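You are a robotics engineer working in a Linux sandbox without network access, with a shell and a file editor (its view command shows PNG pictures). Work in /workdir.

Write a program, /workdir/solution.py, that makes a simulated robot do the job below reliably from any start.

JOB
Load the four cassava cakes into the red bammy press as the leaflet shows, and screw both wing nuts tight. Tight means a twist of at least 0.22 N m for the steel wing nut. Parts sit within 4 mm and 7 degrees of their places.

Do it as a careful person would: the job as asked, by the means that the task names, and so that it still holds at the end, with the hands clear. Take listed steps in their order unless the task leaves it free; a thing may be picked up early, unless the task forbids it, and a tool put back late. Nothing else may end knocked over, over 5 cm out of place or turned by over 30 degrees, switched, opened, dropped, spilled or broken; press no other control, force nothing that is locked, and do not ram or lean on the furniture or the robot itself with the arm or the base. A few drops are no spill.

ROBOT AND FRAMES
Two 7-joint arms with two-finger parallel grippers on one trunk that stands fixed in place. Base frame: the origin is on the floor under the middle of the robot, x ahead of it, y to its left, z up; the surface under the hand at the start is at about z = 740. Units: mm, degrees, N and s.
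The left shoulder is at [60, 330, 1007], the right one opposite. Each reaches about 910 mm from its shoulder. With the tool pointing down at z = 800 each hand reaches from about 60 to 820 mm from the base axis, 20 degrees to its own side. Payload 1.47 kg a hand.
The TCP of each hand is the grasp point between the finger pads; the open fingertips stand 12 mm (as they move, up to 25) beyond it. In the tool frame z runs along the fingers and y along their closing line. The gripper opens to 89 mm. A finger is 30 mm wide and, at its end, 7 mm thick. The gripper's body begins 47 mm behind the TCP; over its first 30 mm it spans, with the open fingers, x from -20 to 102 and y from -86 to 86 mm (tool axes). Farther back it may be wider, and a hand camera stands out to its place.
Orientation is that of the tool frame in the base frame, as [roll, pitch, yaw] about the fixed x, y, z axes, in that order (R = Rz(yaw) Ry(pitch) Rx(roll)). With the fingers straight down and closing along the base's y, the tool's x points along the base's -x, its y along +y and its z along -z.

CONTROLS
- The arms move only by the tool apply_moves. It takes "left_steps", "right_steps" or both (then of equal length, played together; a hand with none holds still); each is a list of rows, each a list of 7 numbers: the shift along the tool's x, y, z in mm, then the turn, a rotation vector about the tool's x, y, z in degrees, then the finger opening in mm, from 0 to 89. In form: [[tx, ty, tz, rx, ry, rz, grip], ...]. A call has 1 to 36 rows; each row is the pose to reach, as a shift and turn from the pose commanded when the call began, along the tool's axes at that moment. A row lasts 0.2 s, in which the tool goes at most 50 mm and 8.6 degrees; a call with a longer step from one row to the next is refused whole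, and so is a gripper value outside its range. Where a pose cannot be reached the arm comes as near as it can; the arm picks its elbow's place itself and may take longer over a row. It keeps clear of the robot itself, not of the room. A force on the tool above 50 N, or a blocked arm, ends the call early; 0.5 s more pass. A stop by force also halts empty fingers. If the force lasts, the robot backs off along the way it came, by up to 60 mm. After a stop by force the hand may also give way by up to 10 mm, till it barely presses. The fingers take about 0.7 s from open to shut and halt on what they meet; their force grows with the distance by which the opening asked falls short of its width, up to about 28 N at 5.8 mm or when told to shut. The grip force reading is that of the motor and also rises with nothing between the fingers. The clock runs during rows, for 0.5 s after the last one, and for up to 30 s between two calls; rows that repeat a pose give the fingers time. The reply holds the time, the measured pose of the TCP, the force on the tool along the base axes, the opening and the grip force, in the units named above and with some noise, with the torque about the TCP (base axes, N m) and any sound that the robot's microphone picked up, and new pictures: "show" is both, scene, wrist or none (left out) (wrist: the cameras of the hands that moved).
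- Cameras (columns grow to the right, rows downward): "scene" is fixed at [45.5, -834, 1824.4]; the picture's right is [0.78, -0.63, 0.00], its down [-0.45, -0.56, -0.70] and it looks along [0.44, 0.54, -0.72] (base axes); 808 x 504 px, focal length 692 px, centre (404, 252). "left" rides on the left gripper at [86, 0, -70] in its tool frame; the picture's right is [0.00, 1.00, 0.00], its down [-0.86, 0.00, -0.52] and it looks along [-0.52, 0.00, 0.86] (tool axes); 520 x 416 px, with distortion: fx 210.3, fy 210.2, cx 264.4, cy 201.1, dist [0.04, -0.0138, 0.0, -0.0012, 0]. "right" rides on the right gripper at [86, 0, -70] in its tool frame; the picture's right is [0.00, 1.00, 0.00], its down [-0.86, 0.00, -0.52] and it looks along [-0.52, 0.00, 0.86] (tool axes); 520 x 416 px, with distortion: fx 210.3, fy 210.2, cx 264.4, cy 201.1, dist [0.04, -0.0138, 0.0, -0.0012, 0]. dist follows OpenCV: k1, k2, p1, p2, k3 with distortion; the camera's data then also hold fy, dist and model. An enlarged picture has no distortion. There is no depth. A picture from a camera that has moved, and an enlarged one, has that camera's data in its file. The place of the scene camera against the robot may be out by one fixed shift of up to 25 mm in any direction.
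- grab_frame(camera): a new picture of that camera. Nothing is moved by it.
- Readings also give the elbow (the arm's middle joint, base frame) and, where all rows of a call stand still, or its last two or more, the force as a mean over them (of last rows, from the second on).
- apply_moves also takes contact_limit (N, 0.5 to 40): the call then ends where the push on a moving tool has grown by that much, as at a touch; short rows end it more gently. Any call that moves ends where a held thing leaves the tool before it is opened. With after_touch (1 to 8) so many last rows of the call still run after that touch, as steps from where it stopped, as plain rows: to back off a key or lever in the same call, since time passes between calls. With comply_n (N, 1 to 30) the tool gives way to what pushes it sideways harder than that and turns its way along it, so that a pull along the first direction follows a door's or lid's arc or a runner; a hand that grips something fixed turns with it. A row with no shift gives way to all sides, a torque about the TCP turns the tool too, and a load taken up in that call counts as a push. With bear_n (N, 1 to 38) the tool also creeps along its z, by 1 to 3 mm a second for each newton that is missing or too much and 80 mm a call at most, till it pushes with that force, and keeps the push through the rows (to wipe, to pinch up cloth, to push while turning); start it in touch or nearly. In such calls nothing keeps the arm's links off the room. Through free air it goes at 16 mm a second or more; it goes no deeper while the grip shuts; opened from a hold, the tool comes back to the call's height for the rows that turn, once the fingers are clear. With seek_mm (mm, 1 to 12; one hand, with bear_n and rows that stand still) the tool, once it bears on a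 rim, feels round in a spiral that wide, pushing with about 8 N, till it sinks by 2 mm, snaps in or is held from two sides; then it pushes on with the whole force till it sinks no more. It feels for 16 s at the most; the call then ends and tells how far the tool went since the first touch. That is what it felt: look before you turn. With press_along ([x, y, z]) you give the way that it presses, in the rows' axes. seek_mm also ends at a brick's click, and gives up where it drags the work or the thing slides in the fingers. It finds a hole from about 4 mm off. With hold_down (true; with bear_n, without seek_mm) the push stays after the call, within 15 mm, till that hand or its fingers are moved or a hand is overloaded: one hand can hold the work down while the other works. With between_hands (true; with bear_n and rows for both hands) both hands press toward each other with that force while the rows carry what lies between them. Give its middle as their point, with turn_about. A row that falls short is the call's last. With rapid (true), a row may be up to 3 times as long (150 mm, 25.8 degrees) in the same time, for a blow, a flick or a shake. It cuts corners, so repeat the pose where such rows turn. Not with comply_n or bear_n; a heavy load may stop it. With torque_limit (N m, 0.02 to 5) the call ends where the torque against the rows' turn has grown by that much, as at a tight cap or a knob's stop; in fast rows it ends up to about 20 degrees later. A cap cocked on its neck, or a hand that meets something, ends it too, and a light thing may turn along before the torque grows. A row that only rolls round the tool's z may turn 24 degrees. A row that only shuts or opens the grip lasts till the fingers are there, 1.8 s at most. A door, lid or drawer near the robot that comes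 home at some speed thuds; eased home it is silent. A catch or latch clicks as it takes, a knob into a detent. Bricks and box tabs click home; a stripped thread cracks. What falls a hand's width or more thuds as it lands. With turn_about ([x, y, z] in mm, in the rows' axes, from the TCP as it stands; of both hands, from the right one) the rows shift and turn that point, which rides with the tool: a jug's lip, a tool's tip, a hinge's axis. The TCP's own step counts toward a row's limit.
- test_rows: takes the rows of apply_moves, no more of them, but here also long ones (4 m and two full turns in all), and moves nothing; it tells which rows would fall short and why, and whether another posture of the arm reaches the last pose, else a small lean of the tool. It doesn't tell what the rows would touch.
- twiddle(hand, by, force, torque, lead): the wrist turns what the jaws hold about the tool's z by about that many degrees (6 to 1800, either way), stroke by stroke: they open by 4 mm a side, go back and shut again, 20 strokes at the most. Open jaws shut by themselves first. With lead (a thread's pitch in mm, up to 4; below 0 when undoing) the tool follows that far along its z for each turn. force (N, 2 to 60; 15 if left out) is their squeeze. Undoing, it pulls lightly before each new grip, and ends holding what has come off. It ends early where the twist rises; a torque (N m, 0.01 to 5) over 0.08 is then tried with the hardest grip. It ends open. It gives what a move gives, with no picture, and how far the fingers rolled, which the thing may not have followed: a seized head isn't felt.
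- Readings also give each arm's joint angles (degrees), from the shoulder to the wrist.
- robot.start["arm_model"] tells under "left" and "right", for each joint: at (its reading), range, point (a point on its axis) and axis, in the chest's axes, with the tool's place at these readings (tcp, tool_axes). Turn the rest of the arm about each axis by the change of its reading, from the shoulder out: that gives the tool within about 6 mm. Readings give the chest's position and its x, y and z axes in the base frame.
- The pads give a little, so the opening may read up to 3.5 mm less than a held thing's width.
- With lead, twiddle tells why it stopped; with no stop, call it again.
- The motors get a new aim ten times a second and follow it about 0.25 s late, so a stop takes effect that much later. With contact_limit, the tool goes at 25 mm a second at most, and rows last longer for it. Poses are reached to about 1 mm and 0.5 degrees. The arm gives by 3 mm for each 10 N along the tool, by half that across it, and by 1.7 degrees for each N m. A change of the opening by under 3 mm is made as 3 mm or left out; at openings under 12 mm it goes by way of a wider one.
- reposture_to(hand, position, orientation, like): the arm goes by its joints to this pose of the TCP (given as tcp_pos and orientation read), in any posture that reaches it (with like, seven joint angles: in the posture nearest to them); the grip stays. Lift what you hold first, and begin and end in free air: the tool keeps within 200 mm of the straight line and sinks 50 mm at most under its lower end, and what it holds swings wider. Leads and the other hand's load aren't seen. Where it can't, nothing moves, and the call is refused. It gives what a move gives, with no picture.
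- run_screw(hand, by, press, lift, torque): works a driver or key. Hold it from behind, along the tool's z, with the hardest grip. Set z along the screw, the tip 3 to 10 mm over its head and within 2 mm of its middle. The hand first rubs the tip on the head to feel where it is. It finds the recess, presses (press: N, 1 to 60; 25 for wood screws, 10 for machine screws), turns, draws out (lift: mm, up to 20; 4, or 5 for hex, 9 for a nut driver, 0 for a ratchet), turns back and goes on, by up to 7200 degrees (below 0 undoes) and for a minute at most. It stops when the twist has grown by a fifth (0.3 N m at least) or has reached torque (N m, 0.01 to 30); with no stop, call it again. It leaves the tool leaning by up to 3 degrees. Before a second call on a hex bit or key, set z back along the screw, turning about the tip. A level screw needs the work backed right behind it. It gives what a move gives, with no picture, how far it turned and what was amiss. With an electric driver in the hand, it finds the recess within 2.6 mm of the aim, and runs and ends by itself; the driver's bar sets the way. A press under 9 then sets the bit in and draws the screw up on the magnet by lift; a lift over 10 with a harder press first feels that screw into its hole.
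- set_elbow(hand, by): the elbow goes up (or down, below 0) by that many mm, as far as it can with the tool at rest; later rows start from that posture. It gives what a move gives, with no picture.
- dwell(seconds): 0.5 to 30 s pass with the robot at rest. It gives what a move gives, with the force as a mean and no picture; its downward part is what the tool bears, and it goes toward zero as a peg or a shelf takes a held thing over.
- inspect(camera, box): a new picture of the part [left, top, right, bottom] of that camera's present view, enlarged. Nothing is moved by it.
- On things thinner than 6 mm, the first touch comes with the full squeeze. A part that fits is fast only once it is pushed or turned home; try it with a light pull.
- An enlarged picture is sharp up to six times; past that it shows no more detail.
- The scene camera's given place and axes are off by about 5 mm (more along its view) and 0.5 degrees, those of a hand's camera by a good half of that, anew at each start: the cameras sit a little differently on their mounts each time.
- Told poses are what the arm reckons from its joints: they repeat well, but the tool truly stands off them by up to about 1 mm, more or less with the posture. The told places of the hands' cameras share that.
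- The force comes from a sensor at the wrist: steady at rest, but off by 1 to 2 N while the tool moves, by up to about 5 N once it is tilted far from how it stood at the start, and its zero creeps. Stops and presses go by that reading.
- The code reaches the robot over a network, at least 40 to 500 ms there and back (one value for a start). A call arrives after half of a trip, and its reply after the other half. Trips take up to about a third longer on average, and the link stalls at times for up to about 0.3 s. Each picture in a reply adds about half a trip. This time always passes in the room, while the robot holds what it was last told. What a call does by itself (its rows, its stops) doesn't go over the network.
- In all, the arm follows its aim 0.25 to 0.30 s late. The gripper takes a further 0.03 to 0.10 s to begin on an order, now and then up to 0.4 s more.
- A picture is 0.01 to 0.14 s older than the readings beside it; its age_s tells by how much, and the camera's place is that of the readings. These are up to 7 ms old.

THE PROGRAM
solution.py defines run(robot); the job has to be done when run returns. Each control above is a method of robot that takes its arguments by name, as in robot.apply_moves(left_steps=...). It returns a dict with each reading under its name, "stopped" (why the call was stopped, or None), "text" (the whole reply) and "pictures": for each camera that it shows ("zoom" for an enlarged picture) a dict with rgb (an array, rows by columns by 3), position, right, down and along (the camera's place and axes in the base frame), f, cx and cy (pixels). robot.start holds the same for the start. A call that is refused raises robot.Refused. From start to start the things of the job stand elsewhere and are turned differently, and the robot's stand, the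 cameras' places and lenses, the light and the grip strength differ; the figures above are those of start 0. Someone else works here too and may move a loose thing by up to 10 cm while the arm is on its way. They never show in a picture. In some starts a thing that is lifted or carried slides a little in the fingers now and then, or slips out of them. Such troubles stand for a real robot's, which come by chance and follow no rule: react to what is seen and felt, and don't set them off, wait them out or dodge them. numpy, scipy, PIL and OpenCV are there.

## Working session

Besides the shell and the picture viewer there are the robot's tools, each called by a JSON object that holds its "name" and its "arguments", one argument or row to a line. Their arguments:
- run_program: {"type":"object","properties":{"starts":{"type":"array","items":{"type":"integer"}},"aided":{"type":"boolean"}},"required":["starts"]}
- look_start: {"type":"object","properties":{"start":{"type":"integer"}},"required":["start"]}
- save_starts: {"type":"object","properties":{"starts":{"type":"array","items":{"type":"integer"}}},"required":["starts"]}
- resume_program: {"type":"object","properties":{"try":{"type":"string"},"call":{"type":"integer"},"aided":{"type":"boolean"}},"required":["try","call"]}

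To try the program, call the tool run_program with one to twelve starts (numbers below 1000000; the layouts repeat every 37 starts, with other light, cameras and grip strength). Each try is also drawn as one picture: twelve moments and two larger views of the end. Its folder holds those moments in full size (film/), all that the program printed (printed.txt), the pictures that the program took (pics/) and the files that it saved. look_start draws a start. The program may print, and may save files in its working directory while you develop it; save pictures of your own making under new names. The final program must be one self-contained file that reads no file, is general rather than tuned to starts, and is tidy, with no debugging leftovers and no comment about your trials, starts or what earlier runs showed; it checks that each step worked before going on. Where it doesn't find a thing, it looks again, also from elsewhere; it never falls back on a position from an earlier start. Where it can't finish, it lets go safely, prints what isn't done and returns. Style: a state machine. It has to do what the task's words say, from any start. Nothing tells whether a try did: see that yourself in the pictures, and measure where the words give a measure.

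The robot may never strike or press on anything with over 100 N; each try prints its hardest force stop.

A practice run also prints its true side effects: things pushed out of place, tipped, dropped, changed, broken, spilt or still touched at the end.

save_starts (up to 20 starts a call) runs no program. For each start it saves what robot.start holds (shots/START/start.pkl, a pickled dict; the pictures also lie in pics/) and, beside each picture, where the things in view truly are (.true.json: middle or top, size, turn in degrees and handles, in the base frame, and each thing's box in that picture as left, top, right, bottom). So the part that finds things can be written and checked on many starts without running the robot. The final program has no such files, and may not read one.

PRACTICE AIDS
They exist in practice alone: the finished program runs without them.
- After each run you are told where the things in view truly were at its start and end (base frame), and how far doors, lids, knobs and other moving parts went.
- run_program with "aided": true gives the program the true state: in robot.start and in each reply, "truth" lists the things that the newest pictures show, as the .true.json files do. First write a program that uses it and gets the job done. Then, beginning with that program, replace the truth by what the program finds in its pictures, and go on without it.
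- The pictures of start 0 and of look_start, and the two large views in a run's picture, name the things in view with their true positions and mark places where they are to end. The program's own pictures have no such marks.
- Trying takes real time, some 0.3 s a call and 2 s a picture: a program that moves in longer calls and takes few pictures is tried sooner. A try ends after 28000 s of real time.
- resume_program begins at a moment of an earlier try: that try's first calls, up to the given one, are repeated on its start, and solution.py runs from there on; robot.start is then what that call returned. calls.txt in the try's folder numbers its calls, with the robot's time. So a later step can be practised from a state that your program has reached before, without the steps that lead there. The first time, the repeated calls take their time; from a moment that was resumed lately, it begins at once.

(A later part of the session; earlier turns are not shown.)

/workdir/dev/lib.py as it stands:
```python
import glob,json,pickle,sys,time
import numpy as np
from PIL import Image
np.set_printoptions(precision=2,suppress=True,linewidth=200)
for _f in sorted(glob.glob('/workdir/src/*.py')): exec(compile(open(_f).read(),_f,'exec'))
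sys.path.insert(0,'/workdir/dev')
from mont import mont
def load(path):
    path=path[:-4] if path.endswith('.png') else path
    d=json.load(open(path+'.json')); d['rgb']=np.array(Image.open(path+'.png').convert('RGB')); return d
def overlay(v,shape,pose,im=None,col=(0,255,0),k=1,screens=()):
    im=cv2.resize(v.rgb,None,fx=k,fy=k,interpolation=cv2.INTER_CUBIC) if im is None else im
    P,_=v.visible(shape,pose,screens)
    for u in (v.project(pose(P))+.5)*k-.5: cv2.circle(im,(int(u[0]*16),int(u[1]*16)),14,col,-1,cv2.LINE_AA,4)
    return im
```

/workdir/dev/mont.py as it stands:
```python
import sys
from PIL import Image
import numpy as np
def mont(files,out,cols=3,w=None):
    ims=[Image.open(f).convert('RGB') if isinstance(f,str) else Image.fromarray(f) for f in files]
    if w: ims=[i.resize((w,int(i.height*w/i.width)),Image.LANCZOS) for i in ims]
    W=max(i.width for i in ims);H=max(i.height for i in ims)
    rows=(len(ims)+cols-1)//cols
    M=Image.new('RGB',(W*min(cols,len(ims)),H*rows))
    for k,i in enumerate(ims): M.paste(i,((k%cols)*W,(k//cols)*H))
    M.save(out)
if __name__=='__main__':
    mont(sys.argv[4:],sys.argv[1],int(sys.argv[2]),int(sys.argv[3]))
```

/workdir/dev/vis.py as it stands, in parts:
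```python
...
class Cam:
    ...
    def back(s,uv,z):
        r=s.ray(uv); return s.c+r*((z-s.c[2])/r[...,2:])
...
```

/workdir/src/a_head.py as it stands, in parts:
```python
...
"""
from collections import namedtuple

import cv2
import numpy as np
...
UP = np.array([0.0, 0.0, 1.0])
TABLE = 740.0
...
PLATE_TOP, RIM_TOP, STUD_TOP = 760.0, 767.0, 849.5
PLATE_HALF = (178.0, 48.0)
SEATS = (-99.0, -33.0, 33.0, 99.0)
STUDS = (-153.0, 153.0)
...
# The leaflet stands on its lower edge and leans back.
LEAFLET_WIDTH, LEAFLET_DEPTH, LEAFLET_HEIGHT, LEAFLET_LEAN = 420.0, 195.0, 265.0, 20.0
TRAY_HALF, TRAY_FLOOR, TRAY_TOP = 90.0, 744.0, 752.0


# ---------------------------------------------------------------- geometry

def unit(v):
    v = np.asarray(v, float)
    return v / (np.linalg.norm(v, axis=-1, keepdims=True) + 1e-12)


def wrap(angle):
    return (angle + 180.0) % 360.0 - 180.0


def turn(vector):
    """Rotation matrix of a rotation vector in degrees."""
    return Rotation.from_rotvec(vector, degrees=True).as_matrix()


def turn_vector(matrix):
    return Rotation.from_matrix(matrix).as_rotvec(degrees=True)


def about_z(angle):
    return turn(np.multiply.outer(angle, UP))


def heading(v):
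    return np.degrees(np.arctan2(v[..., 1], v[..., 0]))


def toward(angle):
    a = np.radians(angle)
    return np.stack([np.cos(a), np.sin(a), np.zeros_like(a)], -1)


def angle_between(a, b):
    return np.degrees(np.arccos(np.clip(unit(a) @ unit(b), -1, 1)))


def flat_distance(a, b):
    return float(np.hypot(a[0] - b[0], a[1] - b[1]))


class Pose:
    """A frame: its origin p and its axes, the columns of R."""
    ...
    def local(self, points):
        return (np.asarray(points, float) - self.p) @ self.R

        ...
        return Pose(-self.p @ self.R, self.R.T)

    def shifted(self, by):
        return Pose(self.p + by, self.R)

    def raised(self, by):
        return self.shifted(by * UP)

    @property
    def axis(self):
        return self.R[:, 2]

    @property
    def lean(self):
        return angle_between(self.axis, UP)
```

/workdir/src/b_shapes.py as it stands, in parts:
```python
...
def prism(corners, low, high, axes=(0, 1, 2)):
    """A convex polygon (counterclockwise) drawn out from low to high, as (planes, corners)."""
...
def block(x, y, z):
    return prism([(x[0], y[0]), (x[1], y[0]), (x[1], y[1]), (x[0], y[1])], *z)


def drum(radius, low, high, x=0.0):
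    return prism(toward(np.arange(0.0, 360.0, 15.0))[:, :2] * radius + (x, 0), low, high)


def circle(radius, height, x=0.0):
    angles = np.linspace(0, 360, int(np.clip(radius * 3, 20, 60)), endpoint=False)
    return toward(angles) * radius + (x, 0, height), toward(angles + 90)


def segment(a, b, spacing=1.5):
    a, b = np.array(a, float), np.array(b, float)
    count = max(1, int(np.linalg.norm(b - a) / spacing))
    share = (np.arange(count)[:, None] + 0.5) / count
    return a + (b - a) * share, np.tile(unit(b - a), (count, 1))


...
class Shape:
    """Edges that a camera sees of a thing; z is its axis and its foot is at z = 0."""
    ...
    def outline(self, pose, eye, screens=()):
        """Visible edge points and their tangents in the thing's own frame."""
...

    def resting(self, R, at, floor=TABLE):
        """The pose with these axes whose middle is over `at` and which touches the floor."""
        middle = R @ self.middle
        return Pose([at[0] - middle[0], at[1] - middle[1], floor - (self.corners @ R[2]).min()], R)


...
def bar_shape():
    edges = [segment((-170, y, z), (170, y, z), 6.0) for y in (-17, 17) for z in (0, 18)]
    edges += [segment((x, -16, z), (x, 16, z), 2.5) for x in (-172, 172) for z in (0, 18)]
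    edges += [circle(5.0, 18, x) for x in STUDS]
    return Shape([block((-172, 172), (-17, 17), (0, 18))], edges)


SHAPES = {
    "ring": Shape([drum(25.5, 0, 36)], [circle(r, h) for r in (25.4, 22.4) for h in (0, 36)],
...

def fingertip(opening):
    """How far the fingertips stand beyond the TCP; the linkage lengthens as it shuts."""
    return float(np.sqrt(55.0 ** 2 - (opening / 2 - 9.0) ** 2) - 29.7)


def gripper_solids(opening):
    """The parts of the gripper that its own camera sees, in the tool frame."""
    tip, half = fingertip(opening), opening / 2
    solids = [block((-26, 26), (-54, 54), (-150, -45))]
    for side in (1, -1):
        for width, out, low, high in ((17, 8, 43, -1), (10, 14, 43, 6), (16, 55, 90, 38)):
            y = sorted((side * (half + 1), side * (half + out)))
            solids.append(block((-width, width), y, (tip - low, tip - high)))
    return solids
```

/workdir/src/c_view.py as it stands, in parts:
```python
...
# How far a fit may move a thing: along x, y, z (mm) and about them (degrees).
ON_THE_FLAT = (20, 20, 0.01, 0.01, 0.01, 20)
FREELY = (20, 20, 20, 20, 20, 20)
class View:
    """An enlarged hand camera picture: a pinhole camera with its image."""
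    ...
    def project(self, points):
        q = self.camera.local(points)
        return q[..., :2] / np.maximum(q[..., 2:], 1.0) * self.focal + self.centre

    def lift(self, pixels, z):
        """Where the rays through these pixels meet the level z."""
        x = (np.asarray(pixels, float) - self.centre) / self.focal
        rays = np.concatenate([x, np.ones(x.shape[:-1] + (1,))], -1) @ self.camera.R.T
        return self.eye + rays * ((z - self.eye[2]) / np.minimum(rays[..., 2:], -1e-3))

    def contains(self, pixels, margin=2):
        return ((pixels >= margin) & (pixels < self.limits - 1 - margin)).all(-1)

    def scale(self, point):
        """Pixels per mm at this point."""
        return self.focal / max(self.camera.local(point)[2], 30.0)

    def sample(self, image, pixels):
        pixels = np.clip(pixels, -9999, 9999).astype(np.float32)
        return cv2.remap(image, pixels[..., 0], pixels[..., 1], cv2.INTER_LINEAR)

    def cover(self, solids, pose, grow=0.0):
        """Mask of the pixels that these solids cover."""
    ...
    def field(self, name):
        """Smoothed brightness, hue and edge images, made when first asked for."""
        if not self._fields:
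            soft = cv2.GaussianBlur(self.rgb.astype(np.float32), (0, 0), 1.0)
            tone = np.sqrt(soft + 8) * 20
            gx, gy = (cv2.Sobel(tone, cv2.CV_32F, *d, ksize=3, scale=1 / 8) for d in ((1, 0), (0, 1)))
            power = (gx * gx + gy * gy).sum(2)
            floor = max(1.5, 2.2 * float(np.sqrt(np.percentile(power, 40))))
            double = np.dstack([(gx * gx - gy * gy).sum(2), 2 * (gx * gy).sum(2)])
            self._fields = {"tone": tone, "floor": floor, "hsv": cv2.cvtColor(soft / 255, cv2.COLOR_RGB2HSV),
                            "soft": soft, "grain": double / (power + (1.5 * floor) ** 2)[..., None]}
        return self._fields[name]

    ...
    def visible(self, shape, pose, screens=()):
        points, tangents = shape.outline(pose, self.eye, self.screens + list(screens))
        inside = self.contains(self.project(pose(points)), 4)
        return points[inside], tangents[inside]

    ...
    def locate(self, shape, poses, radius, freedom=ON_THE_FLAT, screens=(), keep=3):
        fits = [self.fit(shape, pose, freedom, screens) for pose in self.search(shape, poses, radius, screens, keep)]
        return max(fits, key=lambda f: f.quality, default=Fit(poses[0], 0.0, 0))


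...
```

```bash
cd /workdir
python - <<'EOF'
import re
s=open('/workdir/src/b_shapes.py').read()
s=s.replace('''def drum(radius, low, high, x=0.0):
    return prism(toward(np.arange(0.0, 360.0, 15.0))[:, :2] * radius + (x, 0), low, high)
''','''def drum(radius, low, high, x=0.0, y=0.0):
    return prism(toward(np.arange(0.0, 360.0, 15.0))[:, :2] * radius + (x, y), low, high)
''')
s=s.replace('''SHAPES = {''','''def rectangle(x, y, z, corner, spacing=6.0):
    """The straight parts of a level rectangle with round corners."""
    return ([segment((corner - x, side * y, z), (x - corner, side * y, z), spacing) for side in (1, -1)]
            + [segment((side * x, corner - y, z), (side * x, y - corner, z), spacing) for side in (1, -1)])


def press_shape():
    (x, y), plate, rim, tip = PLATE_HALF, PLATE_TOP - TABLE, RIM_TOP - TABLE, STUD_TOP - TABLE
    solids = [block((-x, x), (-y, y), (0, plate))]
    solids += [drum(30.5, plate, rim, seat) for seat in SEATS] + [drum(4.0, plate, tip, stud) for stud in STUDS]
    solids += [drum(7.5, plate, plate + 5, 165 * i, 36 * j) for i in (1, -1) for j in (1, -1)]
    return Shape(solids, [circle(r, rim, seat) for seat in SEATS for r in (26.25, 30.45)])


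def tray_shape():
    half, top = TRAY_HALF, TRAY_TOP - TABLE
    whole = (-half, half)
    solids = [block(whole, whole, (0, TRAY_FLOOR - TABLE))]
    for wall in ((-half, 5 - half), (half - 5, half)):
        solids += [block(wall, whole, (0, top)), block(whole, wall, (0, top))]
    return Shape(solids, rectangle(half, half, top - 1, 15))


def leaflet_shape():
    """The origin is the middle of its lower edge; y points to its back."""
    half = LEAFLET_WIDTH / 2
    top = np.array([0, LEAFLET_DEPTH / 2, LEAFLET_HEIGHT])
    solid = prism([(0, 0), (LEAFLET_DEPTH, 0), top[1:]], -half, half, axes=(1, 2, 0))
    ends = [np.array([x, 0, 1.0]) for x in (-half, half)]
    return Shape([solid], [segment(*ends, 8.0)] + [segment(end, end + top / 3, 4.0) for end in ends])


SHAPES = {
    "press": press_shape(),
    "tray": tray_shape(),
    "leaflet": leaflet_shape(),''')
s=s.replace('''    edges = [segment((-170, y, z), (170, y, z), 6.0) for y in (-17, 17) for z in (0, 18)]
    edges += [segment((x, -16, z), (x, 16, z), 2.5) for x in (-172, 172) for z in (0, 18)]
    edges += [circle(5.0, 18, x) for x in STUDS]
''','''    edges = rectangle(172, 17, 0, 1, 5.0) + rectangle(172, 17, 18, 1, 5.0) + [circle(5.0, 18, x) for x in STUDS]
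''')
# rectangle must come before bar_shape is called; it is only called in SHAPES, so order is fine
s=s.replace('''    def resting(self''','''    def distance(self, points, limit):
        """Distance of points in the thing's frame from it, up to the limit; never too long."""
        result = np.full(len(points), float(limit))
        for (normals, offsets), corners in self.solids:
            near = ((points > corners.min(0) - limit) & (points < corners.max(0) + limit)).all(1)
            result[near] = np.minimum(result[near], (points[near] @ normals.T - offsets).max(1, initial=-99))
        return result

    def resting(self''')
open('/workdir/src/b_shapes.py','w').write(s)
s=open('/workdir/src/a_head.py').read()
s=s.replace("LEAFLET_WIDTH, LEAFLET_DEPTH, LEAFLET_HEIGHT, LEAFLET_LEAN = 420.0, 195.0, 265.0, 20.0","LEAFLET_WIDTH, LEAFLET_DEPTH, LEAFLET_HEIGHT = 420.0, 193.0, 265.0")
open('/workdir/src/a_head.py','w').write(s)
EOF
cat > dev/sets.py <<'EOF'
exec(open('/workdir/dev/lib.py').read())
SETS=[f'/workdir/runs/008_start{s}' for s in (0,3)]+[f'/workdir/runs/010_start{s}' for s in (2,6,8,12,13,14,15,16,17,47)]
KIND={'press ring':'ring','cassava cake':'cake','wooden plunger':'plunger','press bar':'bar','steel wing nut':'nut','blue enamel tray':'tray','leaflet':'leaflet'}
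def loadset(d):
    return [View(load(f)) for f in sorted(glob.glob(d+'/pics/*_zoom.png'))[:10]], pickle.load(open(d+'/truth.pkl','rb'))
EOF
cat > tmp_a.py <<'EOF'
exec(open('dev/sets.py').read())
GRID=3.0
X,Y=np.meshgrid(np.arange(150,1080,GRID),np.arange(-960,660,GRID),indexing='ij')
ims=[]
for d in SETS[:12]:
    views,truth=loadset(d)
    P=np.dstack([X,Y,np.full(X.shape,750.)])
    acc=np.zeros(X.shape+(3,)); n=np.zeros(X.shape)
    for v in views:
        px=v.project(P); ok=v.contains(px)
        soft=v.field('soft'); table=np.median(soft.reshape(-1,3),0)
        acc+=v.sample(soft/table,px)*ok[...,None]; n+=ok
    ims.append(np.clip(acc/np.maximum(n,1)[...,None]*90,0,255).astype(np.uint8)[::-1,::-1].copy())
mont(ims,'view/a.png',3)
EOF
python tmp_a.py
```

```text
(no output)
```

View /workdir/view/a.png

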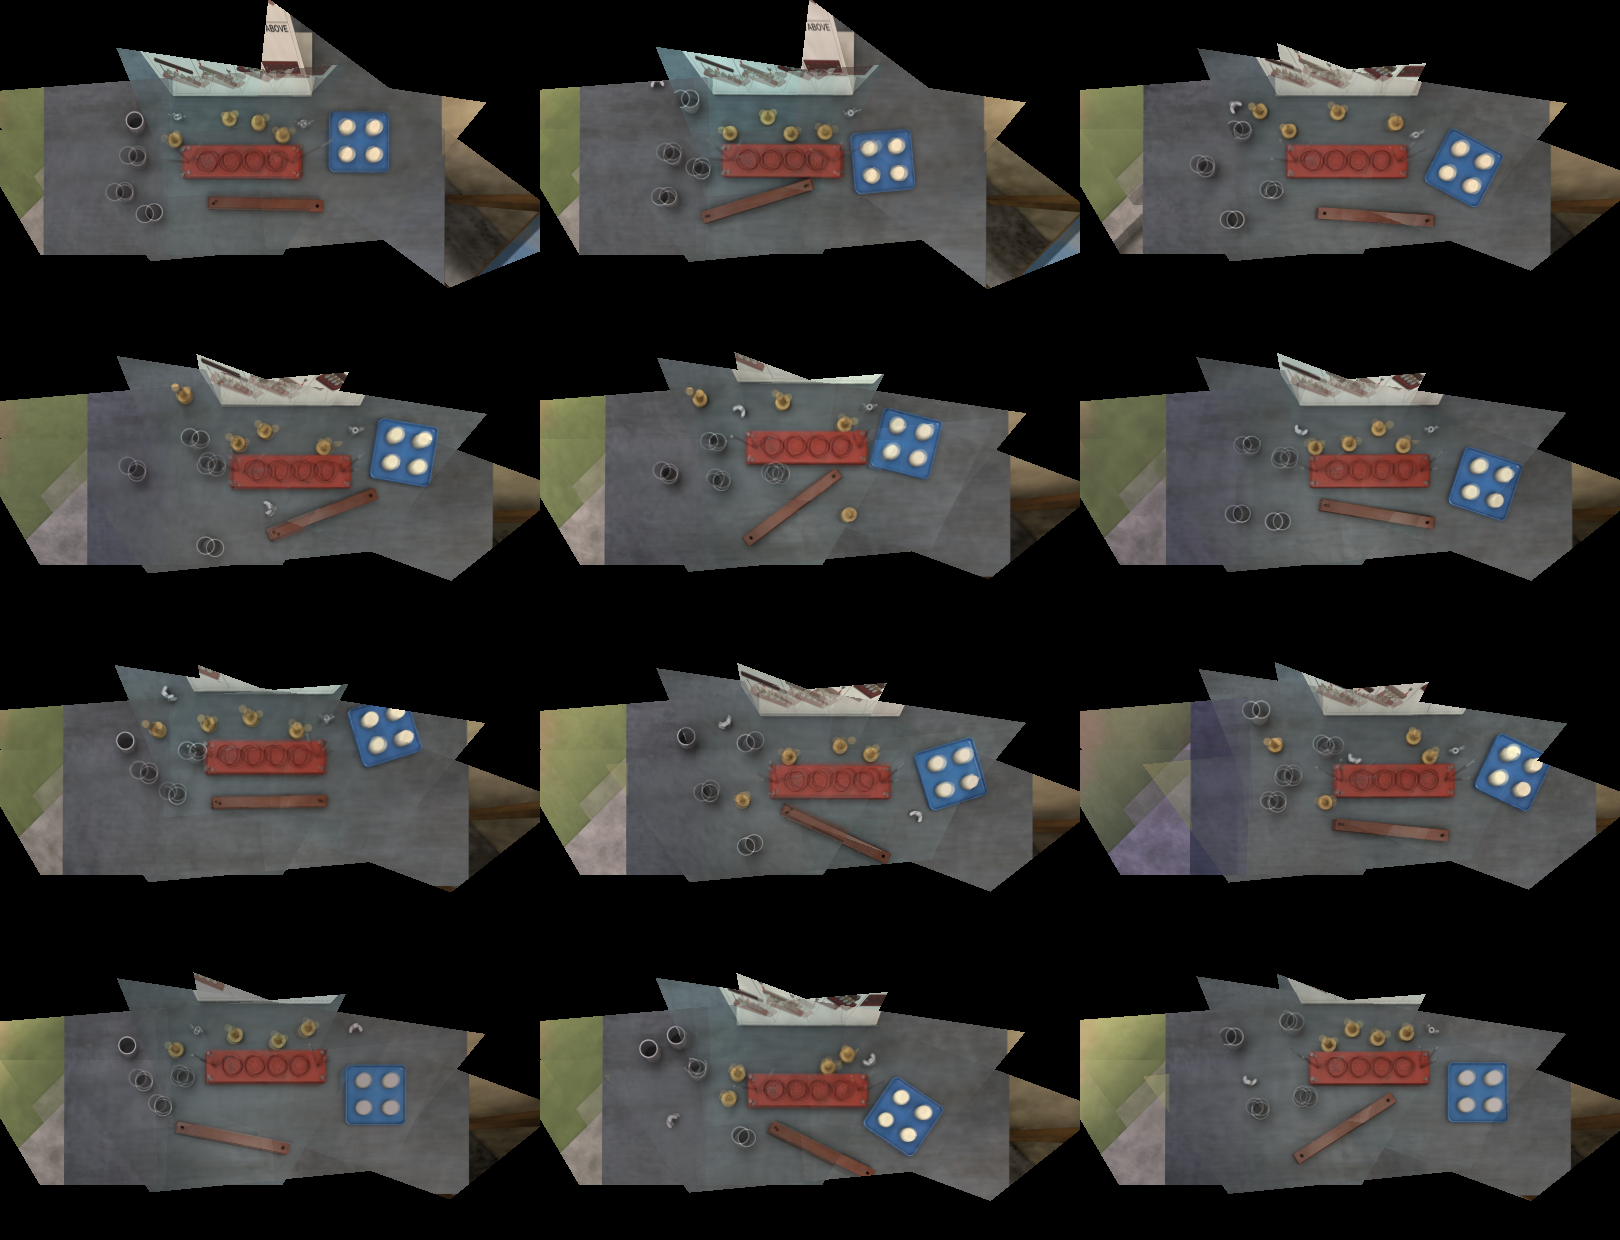

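```bash
cd /workdir && python - <<'EOF'
s=open('src/b_shapes.py').read()
s=s[:s.index('def fingertip')]
s+='''def fingertip(opening):
    """How far the fingertips stand beyond the TCP; the linkage lengthens as it shuts."""
    return float(np.sqrt(55.0 ** 2 - (opening / 2 - 9.0) ** 2) - 29.7)


def finger_solids(opening):
    """Pads, ribs and linkage in the tool frame."""
    tip, half = fingertip(opening), opening / 2
    pieces = ((PAD_HALF, 7, 0, 41), (8, 13, 7, 41), (12, 27, 41, 55), (16, max(46, 70 - half), 55, 90))
    return [block((-width, width), sorted((side * half, side * (half + out))), (tip - back, tip - front))
            for side in (1, -1) for width, out, front, back in pieces]


PALM = [block((-27, 27), (-54, 54), (-150, -46))]
WRIST = [block((74, 110), (-14, 14), (-101, -66)), block((-57, 90), (-25, 25), (-150, -82)),
         block((-38, 38), (-54, 54), (-185, -75)), block((-60, 60), (-60, 60), (-300, -185))]


def skin(solids, spacing):
    """Points all over the faces of the boxes round these solids."""
    points = []
    for _, corners in solids:
        low, high = corners.min(0), corners.max(0)
        lines = [np.linspace(a, b, int(np.ceil((b - a) / spacing)) + 1) for a, b in zip(low, high)]
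        grid = np.stack(np.meshgrid(*lines), -1).reshape(-1, 3)
        points.append(grid[(np.isclose(grid, low) | np.isclose(grid, high)).any(1)])
    return np.vstack(points)


@lru_cache(maxsize=None)
def hand_points(opening):
    """Points on the hand in the tool frame, and the room that each needs besides."""
    fingers = finger_solids(opening)
    groups = ((skin(fingers[:2] + fingers[4:6], 7), 0), (skin(fingers[2:4] + fingers[6:], 12), 3),
              (skin(PALM + WRIST[:1], 15), 5), (skin(WRIST[1:], 30), 12))
    return np.vstack([g[0] for g in groups]), np.concatenate([np.full(len(g[0]), g[1]) for g in groups])


'''
open('src/b_shapes.py','w').write(s)
s=open('src/a_head.py').read()
s=s.replace("from collections import namedtuple\n","from collections import namedtuple\nfrom functools import lru_cache\n")
s=s.replace('''TRAY_HALF, TRAY_FLOOR, TRAY_TOP = 90.0, 744.0, 752.0
''','''TRAY_HALF, TRAY_FLOOR, TRAY_TOP = 90.0, 744.0, 752.0

# The hand: half the width of a pad, and its camera in the tool frame.
PAD_HALF = 16.0
CAMERA_PLACE = np.array([86.0, 0.0, -70.0])
CAMERA_AXES = np.array([[0.0, 1.0, 0.0], [-0.856, 0.0, -0.517], [-0.517, 0.0, 0.856]]).T
CAMERA_FOCAL, CAMERA_CENTRE, CAMERA_SIZE = 212.0, np.array([262.0, 204.0]), np.array([520, 416])
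''')
s=s.replace('''def flat_distance''','''def dot(a, b):
    return (a * b).sum(-1)


def flat_distance''')
s=s.replace('''    return np.degrees(np.arccos(np.clip(unit(a) @ unit(b), -1, 1)))''','''    return np.degrees(np.arccos(np.clip((unit(a) * unit(b)).sum(-1), -1, 1)))''')
s=s.replace('''    @property
    def axis''','''    def turned(self, R, about):
        return Pose(about + R @ (self.p - about), R @ self.R)

    def gap(self, other):
        """Distance and angle to another pose."""
        return np.linalg.norm(other.p - self.p), np.linalg.norm(turn_vector(self.R.T @ other.R))

    @property
    def axis''')
open('src/a_head.py','w').write(s)
s=open('src/c_view.py').read()
s=s.replace('''self._fields = {"tone": tone, "floor": floor, "hsv": cv2.cvtColor(soft / 255, cv2.COLOR_RGB2HSV),
                            "soft": soft, "grain": double / (power + (1.5 * floor) ** 2)[..., None]}''','''self._fields = {"soft": soft, "tone": tone, "floor": floor, "edge": np.sqrt(power),
                            "grain": double / (power + (1.5 * floor) ** 2)[..., None]}''')
s=s.replace('"""Smoothed brightness, hue and edge images, made when first asked for."""','"""Smoothed colour and edge images, made when first asked for."""')
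open('src/c_view.py','w').write(s)
EOF
cat > src/d_world.py <<'EOF'
# ---------------------------------------------------------------- what stands on the table

COUNT = {"ring": 4, "cake": 4, "plunger": 4, "bar": 1, "nut": 2}
SMALL = ("ring", "cake", "plunger", "nut")
# The leans of its axis at which a part can lie when it has fallen over.
FALLEN = {"ring": (90,), "cake": (90,), "plunger": (90, 111), "nut": (90,)}
GOOD_FIT = 0.55

CELL = 3.0
MAP = np.stack(np.meshgrid(np.arange(150, 1080, CELL), np.arange(-990, 690, CELL), 0.0, indexing="ij"), -1)[:, :, 0]


def top_view(views, test, z):
    """A map of the level z: the share of views whose colour there passes the test (NaN: unseen)."""
    votes, seen = np.zeros(MAP.shape[:2]), np.zeros(MAP.shape[:2])
    for view in views:
        pixels, soft = view.project(MAP + z * UP), view.field("soft") + 4
        colours = soft[::4, ::4].reshape(-1, 3)
        grey = np.median(colours[np.ptp(colours, axis=1) / colours.max(1) < 0.3], axis=0)
        inside = view.contains(pixels)
        votes += inside * test(*np.moveaxis(view.sample(soft / grey.astype(np.float32), pixels), -1, 0))
        seen += inside
    return np.where(seen > 0, votes / np.maximum(seen, 1), np.nan)


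def best_rectangle(image, half_length, half_width, angles):
    """The pose of the rectangle that best fits a patch of a map, and how well it does."""
    image = np.nan_to_num(image, nan=0.3).astype(np.float32)
    reach = int((np.hypot(half_length, half_width) + 20) / CELL)
    line = np.arange(-reach, reach + 1) * CELL
    grid = np.stack(np.meshgrid(line, line, 0.0, indexing="ij"), -1)[:, :, 0]

    def match(angle):
        outside = (np.abs(grid @ about_z(angle))[..., :2] - (half_length, half_width)).max(-1)
        inner = np.clip(0.5 - outside / CELL, 0, 1) * (outside > -20)
        band = np.clip(0.5 + outside / CELL, 0, 1) * (outside < 14)
        scores = cv2.filter2D(image, -1, (inner / inner.sum() - band / band.sum()).astype(np.float32))
        return scores.max(), angle, np.unravel_index(scores.argmax(), scores.shape)

    rough = max(match(angle) for angle in angles)[1]
    score, angle, cell = max(match(angle) for angle in rough + np.arange(-2.5, 2.6, 0.5))
    return Pose(MAP[cell] + TABLE * UP, about_z(angle)), score


class Part:
    """A ring, cake, plunger, bar or nut; slot is its place in the press once it sits there."""

    def __init__(self, kind, pose, sharpness=0.0):
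        self.kind, self.shape, self.pose = kind, SHAPES[kind], pose
        self.sharpness, self.slot, self.last_view = sharpness, None, None

    @property
    def middle(self):
        return self.pose(self.shape.middle)

    @property
    def upright(self):
        return self.pose.lean < 25


class World:
    """The press, the tray, the leaflet and the parts, as the pictures have shown them."""

    def __init__(self):
        self.fixtures, self.parts = {}, []

    @property
    def press(self):
        return self.fixtures["press"]

    def loose(self, kind=None):
        return [part for part in self.parts if part.slot is None and kind in (None, part.kind)]

    def seated(self, kind):
        return {part.slot: part for part in self.parts if part.kind == kind and part.slot is not None}

    def missing(self):
        return [kind for kind, count in COUNT.items() if sum(p.kind == kind for p in self.parts) < count]

    def bodies(self, without=None):
        return ([(SHAPES[name], pose) for name, pose in self.fixtures.items()]
                + [(part.shape, part.pose) for part in self.parts if part is not without])

    def screens(self, point, without=None, but=()):
        """What may hide things near this point."""
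        return [(shape.solids, pose) for shape, pose in self.bodies(without)
                if shape not in but and flat_distance(pose(shape.middle), point) < shape.size + 90]

    def floor(self, point):
        tray = self.fixtures.get("tray")
        return TRAY_FLOOR if tray and np.abs(tray.local(point)[:2]).max() < TRAY_HALF else TABLE

    def distance(self, points, limit, without=None):
        """Distance of each point from the nearest thing over the table, up to the limit."""
        flat = points.reshape(-1, 3)
        result = np.full(len(flat), float(limit))
        low = np.flatnonzero(flat[:, 2] < STUD_TOP + 30 + limit)
        for shape, pose in self.bodies(without):
            corners = pose(shape.corners)
            near = low if corners[:, 2].max() < STUD_TOP + 30 else np.arange(len(flat))
            for axis in (1, 0, 2):
                values = flat[near, axis]
                near = near[(values > corners[:, axis].min() - limit) & (values < corners[:, axis].max() + limit)]
            if len(near):
                result[near] = np.minimum(result[near], shape.distance(pose.local(flat[near]), limit))
        return result.reshape(points.shape[:-1])

    def find_large_things(self, views):
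        """Finds the press, the tray, the leaflet and a loose bar by colour and size."""
        def refined(name, pose):
            fits = [view.locate(SHAPES[name], [pose], 6, screens=self.screens(pose.p, but=[SHAPES[name]]))
                    for view in views if len(view.visible(SHAPES[name], pose)[0]) > 30]
            fits = [fit for fit in fits if fit.quality > GOOD_FIT and fit.pose.gap(pose)[0] < 10]
            return max(fits, key=lambda fit: fit.quality * fit.count).pose if fits else pose

        if "press" not in self.fixtures:
            red = top_view(views, lambda r, g, b: r > 1.5 * np.maximum(g, b), PLATE_TOP - 2)
            pose, score = best_rectangle(red, *PLATE_HALF, np.arange(0, 180, 4.0))
            if score < 0.5:
                return
            self.fixtures["press"] = refined("press", pose)
        on_table = flat_norm(MAP - self.press.p) < 640

        blue = top_view(views, lambda r, g, b: b > 1.5 * r, TRAY_TOP - 3) * on_table
        pose, score = best_rectangle(blue, TRAY_HALF, TRAY_HALF, np.arange(0, 90, 4.0))
        if score > 0.4:
            self.fixtures["tray"] = refined("tray", pose)

        white = top_view(views, lambda r, g, b: np.minimum(r, b) > 1.3, TABLE) * on_table
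        pose, score = best_rectangle(white, LEAFLET_WIDTH / 2, 7, np.arange(-150, -30, 4.0))
        if score > 0.3:
            self.fixtures["leaflet"] = refined("leaflet", pose @ Pose([0, -7, 0]))

        if not self.seated("bar"):
            self.parts = [part for part in self.parts if part.kind != "bar"]
            brown = top_view(views, lambda r, g, b: r > 1.12 * g, TABLE + 15) * on_table
            brown[(np.abs(self.press.local(MAP)[..., :2]) < np.add(PLATE_HALF, 6)).all(-1)] = 0
            pose, score = best_rectangle(brown, 172, 18, np.arange(0, 180, 4.0))
            if score > 0.5:
                self.parts.append(Part("bar", refined("bar", pose)))

    def rest_poses(self, kind, at, fallen):
        shape, floor = SHAPES[kind], self.floor(at)
        if fallen:
            turns = range(0, 180 if kind in ("ring", "cake") else 360, 15)
            return [shape.resting(about_z(a) @ turn([lean, 0, 0]), at, floor) for lean in FALLEN[kind] for a in turns]
        return [shape.resting(about_z(a), at, floor) for a in (range(0, 180, 15) if kind == "nut" else [0])]

    def recognise(self, view, kind, poses, radius, without=None):
        """The best fit of a loose part near these poses; its quality is 0 if the colour is wrong."""
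        shape = SHAPES[kind]
        if poses[0].lean > 25:
            freedom = (20, 20, 0.5, 4, 4, 20)
        else:
            freedom = ON_THE_FLAT if kind in ("nut", "bar") else SLIDING
        screens = self.screens(poses[0].p, without)
        fit = view.locate(shape, poses, radius, freedom, screens)
        whole = len(shape.outline(fit.pose, view.eye)[0])
        covered = view.cover(shape.solids, fit.pose)
        if fit.count < 0.4 * whole or not covered.any():
            return fit._replace(quality=0.0)
        red, _, blue = np.median(view.field("soft")[covered], axis=0) + 4
        low, high = {"plunger": (1.35, 9), "cake": (0.85, 1.6), "nut": (0.6, 1.45)}.get(kind, (0, 99))
        return fit if low < red / blue < high else fit._replace(quality=0.0)

    def clutter(self, view):
        """Mask of the edges in a picture that belong to nothing known."""
        mask = view.field("edge") > max(6.0, 2.6 * view.field("floor"))
        for solids, pose in view.screens:
            mask &= ~view.cover(solids, pose, 4)
        for shape, pose in self.bodies():
            mask &= ~view.cover(shape.solids[1:] if shape is SHAPES["tray"] else shape.solids, pose, 3.5)
        return mask

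    def observe(self, view):
        """Brings the loose parts up to date: those that are there, gone or new in this view."""
        doubted = []
        for part in self.loose():
            pixels = view.project(part.pose(part.shape.corners))
            if view.contains(pixels).mean() < 0.45 and not view.contains(view.project(part.middle)):
                continue
            fit = self.recognise(view, part.kind, [part.pose], 5, without=part)
            if fit.quality > GOOD_FIT:
                part.last_view = view
                sharpness = view.scale(part.middle) * fit.quality * np.sqrt(fit.count)
                if sharpness > 0.7 * part.sharpness or fit.pose.gap(part.pose)[0] > 2:
                    part.pose, part.sharpness = fit.pose, sharpness
            elif part.kind != "bar" and view.contains(pixels).all() and fit.count > 40:
                doubted.append(part)
        self.parts = [part for part in self.parts if part not in doubted]
        self.find_small_things(view)
        clutter = self.clutter(view)
        self.parts += [part for part in doubted
                       if clutter[view.cover(part.shape.solids, part.pose, 1)].mean() > 0.12]

    def find_small_things(self, view):
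        """Tries the outline of each small part on each patch of unexplained edges."""
        tried = []
        for _ in range(24):
            mask = self.clutter(view).astype(np.uint8)
            count, labels = cv2.connectedComponents(cv2.dilate(mask, np.ones((7, 7), np.uint8)))
            for label in range(1, count):
                rows, columns = np.nonzero((labels == label) & (mask > 0))
                spots = view.lift(np.c_[columns, rows], TABLE + 18)
                at = (spots.min(0) + spots.max(0)) / 2
                size = flat_norm(spots - at).max()
                if (not 7 < size < 110 or len(spots) < 30 * view.scale(at) ** 2
                        or flat_distance(at, self.press.p) > 620
                        or any(flat_distance(at, old) < 3 for old in tried)):
                    continue
                tried.append(at)
                if self.identify(view, at, size):
                    break
            else:
                return

    def identify(self, view, at, size):
        radius = max(22, size)
        usual = [(kind, False) for kind in SMALL] + [("nut", True)]
        fallen = [(kind, True) for kind in SMALL if kind != "nut" and kind in self.missing()]
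        for trials in (usual, fallen):
            fits = [(self.recognise(view, kind, self.rest_poses(kind, at, down), radius), kind) for kind, down in trials]
            for fit, kind in sorted(fits, key=lambda f: -f[0].quality * f[0].count ** 0.25):
                part = Part(kind, fit.pose, view.scale(at) * fit.quality * np.sqrt(fit.count))
                if fit.quality > GOOD_FIT and self.distance(part.middle[None], 12)[0] > 6:
                    part.last_view = view
                    self.parts.append(part)
                    return True
        return False


EOF
python - <<'EOF'
s=open('/workdir/src/a_head.py').read()
s=s.replace('''def flat_distance(a, b):
    return float(np.hypot(a[0] - b[0], a[1] - b[1]))
''','''def flat_norm(v):
    return np.hypot(v[..., 0], v[..., 1])


def flat_distance(a, b):
    return float(np.hypot(a[0] - b[0], a[1] - b[1]))
''')
open('/workdir/src/a_head.py','w').write(s)
s=open('/workdir/src/c_view.py').read()
s=s.replace('''ON_THE_FLAT = (20''','''SLIDING = (20, 20, 0.01, 0.01, 0.01, 0.01)
ON_THE_FLAT = (20''')
open('/workdir/src/c_view.py','w').write(s)
EOF
cat >> dev/sets.py <<'EOF'
def compare(w,truth):
    out=[];left=list(w.parts); errs=[]
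    for t in truth:
        k=KIND.get(t['name']); c=np.array(t['centre'])
        if k is None: continue
        if k in('tray','leaflet'):
            p=w.fixtures.get(k)
            if p is None: out.append(f'NO {k}'); continue
            e=flat_distance(p(SHAPES[k].middle),c); da=wrap(4*(heading(p.R[:,0])-t['yaw']))/4
            if e>4 or abs(da)>1.5: out.append(f'{k} off {e:.1f} {da:.1f}')
            continue
        m=[p for p in left if p.kind==k and flat_distance(p.middle,c)<10]
        if not m: out.append(f'MISS {k} {c[:2]} t{t["tilt"]}'); continue
        p=m[0]; left.remove(p); errs.append(flat_distance(p.middle,c))
        if abs(p.pose.lean-t['tilt'])>25: out.append(f'LEAN {k}')
        if k in('nut','bar'):
            da=wrap(2*(heading(p.pose.R[:,0])-t['yaw']))/2
            if abs(da)>(6 if k=='nut' else 1.2): out.append(f'{k} yaw {da:.1f}')
    out+=[f'FALSE {p.kind} {p.middle.round()} lean {p.pose.lean:.0f}' for p in left]
    return f'maxerr {max(errs or [0]):.1f} '+'; '.join(out)
EOF
cat > tmp_a.py <<'EOF'
exec(open('dev/sets.py').read())
for d in SETS:
    views,truth=loadset(d); w=World(); t=time.time()
    w.find_large_things(views); t1=time.time()
    for v in views: w.observe(v)
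    print(d[-7:],w.press.p.round(1),heading(w.press.R[:,0]).round(1),f'{t1-t:.1f}s {time.time()-t1:.1f}s',compare(w,truth))
EOF
python tmp_a.py
```

```text
_start0 [590.1 -66.6 740. ] 89.9 2.7s 24.1s maxerr 8.0 tray off 5.6 -0.3
_start3 [595.6 -69.1 740. ] 89.8 2.7s 17.2s maxerr 5.4 leaflet off 5.1 -0.2
_start2 [ 591.  -137.8  740. ] 90.1 2.7s 22.4s maxerr 4.3 leaflet off 5.8 -0.1
_start6 [ 594.2 -211.9  740. ] 89.7 2.7s 22.1s maxerr 4.9 leaflet off 12.6 0.2
_start8 [ 665.  -142.1  740. ] 90.0 2.9s 22.9s maxerr 2.8 MISS bar [486. -99.] t0; FALSE bar [480. -89. 749.] lean 0
start12 [ 593.4 -211.1  740. ] 90.3 2.8s 17.7s maxerr 3.8 
start13 [ 660.9 -139.3  740. ] 89.9 2.8s 22.5s maxerr 9.0 MISS plunger [748. 179.] t0; MISS plunger [ 781. -100.] t0; MISS nut [854. 146.] t90; leaflet off 20.3 -2.0; FALSE plunger [787. -91. 760.] lean 0; FALSE ring [530.  -7. 765.] lean 92; FALSE plunger [751. 191. 760.] lean 0; FALSE cake [840. 165. 751.] lean 0
start14 [ 590.5 -209.6  740. ] 90.0 3.0s 35.1s maxerr 5.0 leaflet off 12.1 -0.0
start15 [ 594.2 -282.1  740. ] 90.3 3.4s 15.9s maxerr 3.5 leaflet off 10.0 0.3
start16 [ 667.5 -143.1  740. ] 90.1 3.0s 42.9s maxerr 5.9 tray off 6.3 -0.0; leaflet off 8.2 0.2
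start17 [ 591.1 -143.8  740. ] 89.7 3.1s 31.0s maxerr 9.9 tray off 5.2 -0.3; FALSE ring [481. -60. 766.] lean 86
start47 [ 662.2 -211.7  740. ] 90.1 4.2s 24.4s maxerr 3.6 tray off 4.4 0.1; leaflet off 8.8 0.0
```

```bash
cd /workdir && python - <<'EOF'
import pickle,numpy as np
np.set_printoptions(precision=1,suppress=True,linewidth=200)
for s in (0,10,15):
    st=pickle.load(open(f'shots/{s}/start.pkl','rb'))
    print(st['chest position'],[ (h,st[h+'_joint angles'],st[h+'_orientation']) for h in ('left','right')])
m=st['arm_model']
for h in m: print(h,m[h]['range'],m[h]['point'][:2])
print(list(st.keys()))
EOF
```

```text
[-0.1, -0.1, 1007.1] [('left', [82.0, -46.1, -40.7, 113.6, -28.8, 102.9, -135.8], [180.0, 0.0, -179.9]), ('right', [36.3, -7.6, 4.9, 109.3, 0.7, 78.3, -139.0], [-180.0, 0.0, -179.9])]
[-0.1, -0.2, 1007.0] [('left', [48.3, -24.1, -13.1, 112.7, -5.3, 90.8, -143.8], [180.0, 0.0, -180.0]), ('right', [-47.4, -15.2, 3.4, 120.9, 0.9, 74.3, 135.5], [-180.0, 0.0, 180.0])]
[0.1, -0.0, 1007.0] [('left', [17.6, 2.2, 11.8, 86.8, -0.5, 91.0, -150.6], [-180.0, 0.0, 180.0]), ('right', [67.5, -36.9, -26.6, 117.3, -15.7, 96.4, -136.1], [180.0, 0.0, -180.0])]
left [[-175.0, 175.0], [-116.0, 118.0], [-175.0, 175.0], [-3.0, 181.0], [-175.0, 175.0], [-95.0, 178.0], [-175.0, 175.0]] [[60.0, 330.0, 0.0], [60.0, 330.0, 0.0]]
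right [[-175.0, 175.0], [-116.0, 118.0], [-175.0, 175.0], [-3.0, 181.0], [-175.0, 175.0], [-95.0, 178.0], [-175.0, 175.0]] [[60.0, -330.0, 0.0], [60.0, -330.0, 0.0]]
['stopped', 'text', 'clock', 'left_tcp_pos', 'left_orientation', 'left_force', 'left_torque', 'left_opening', 'left_gripper_force', 'left_joint angles', 'left_elbow', 'right_tcp_pos', 'right_orientation', 'right_force', 'right_torque', 'right_opening', 'right_gripper_force', 'right_joint angles', 'right_elbow', 'chest position', 'chest axes', 'pictures', 'arm_model']
```

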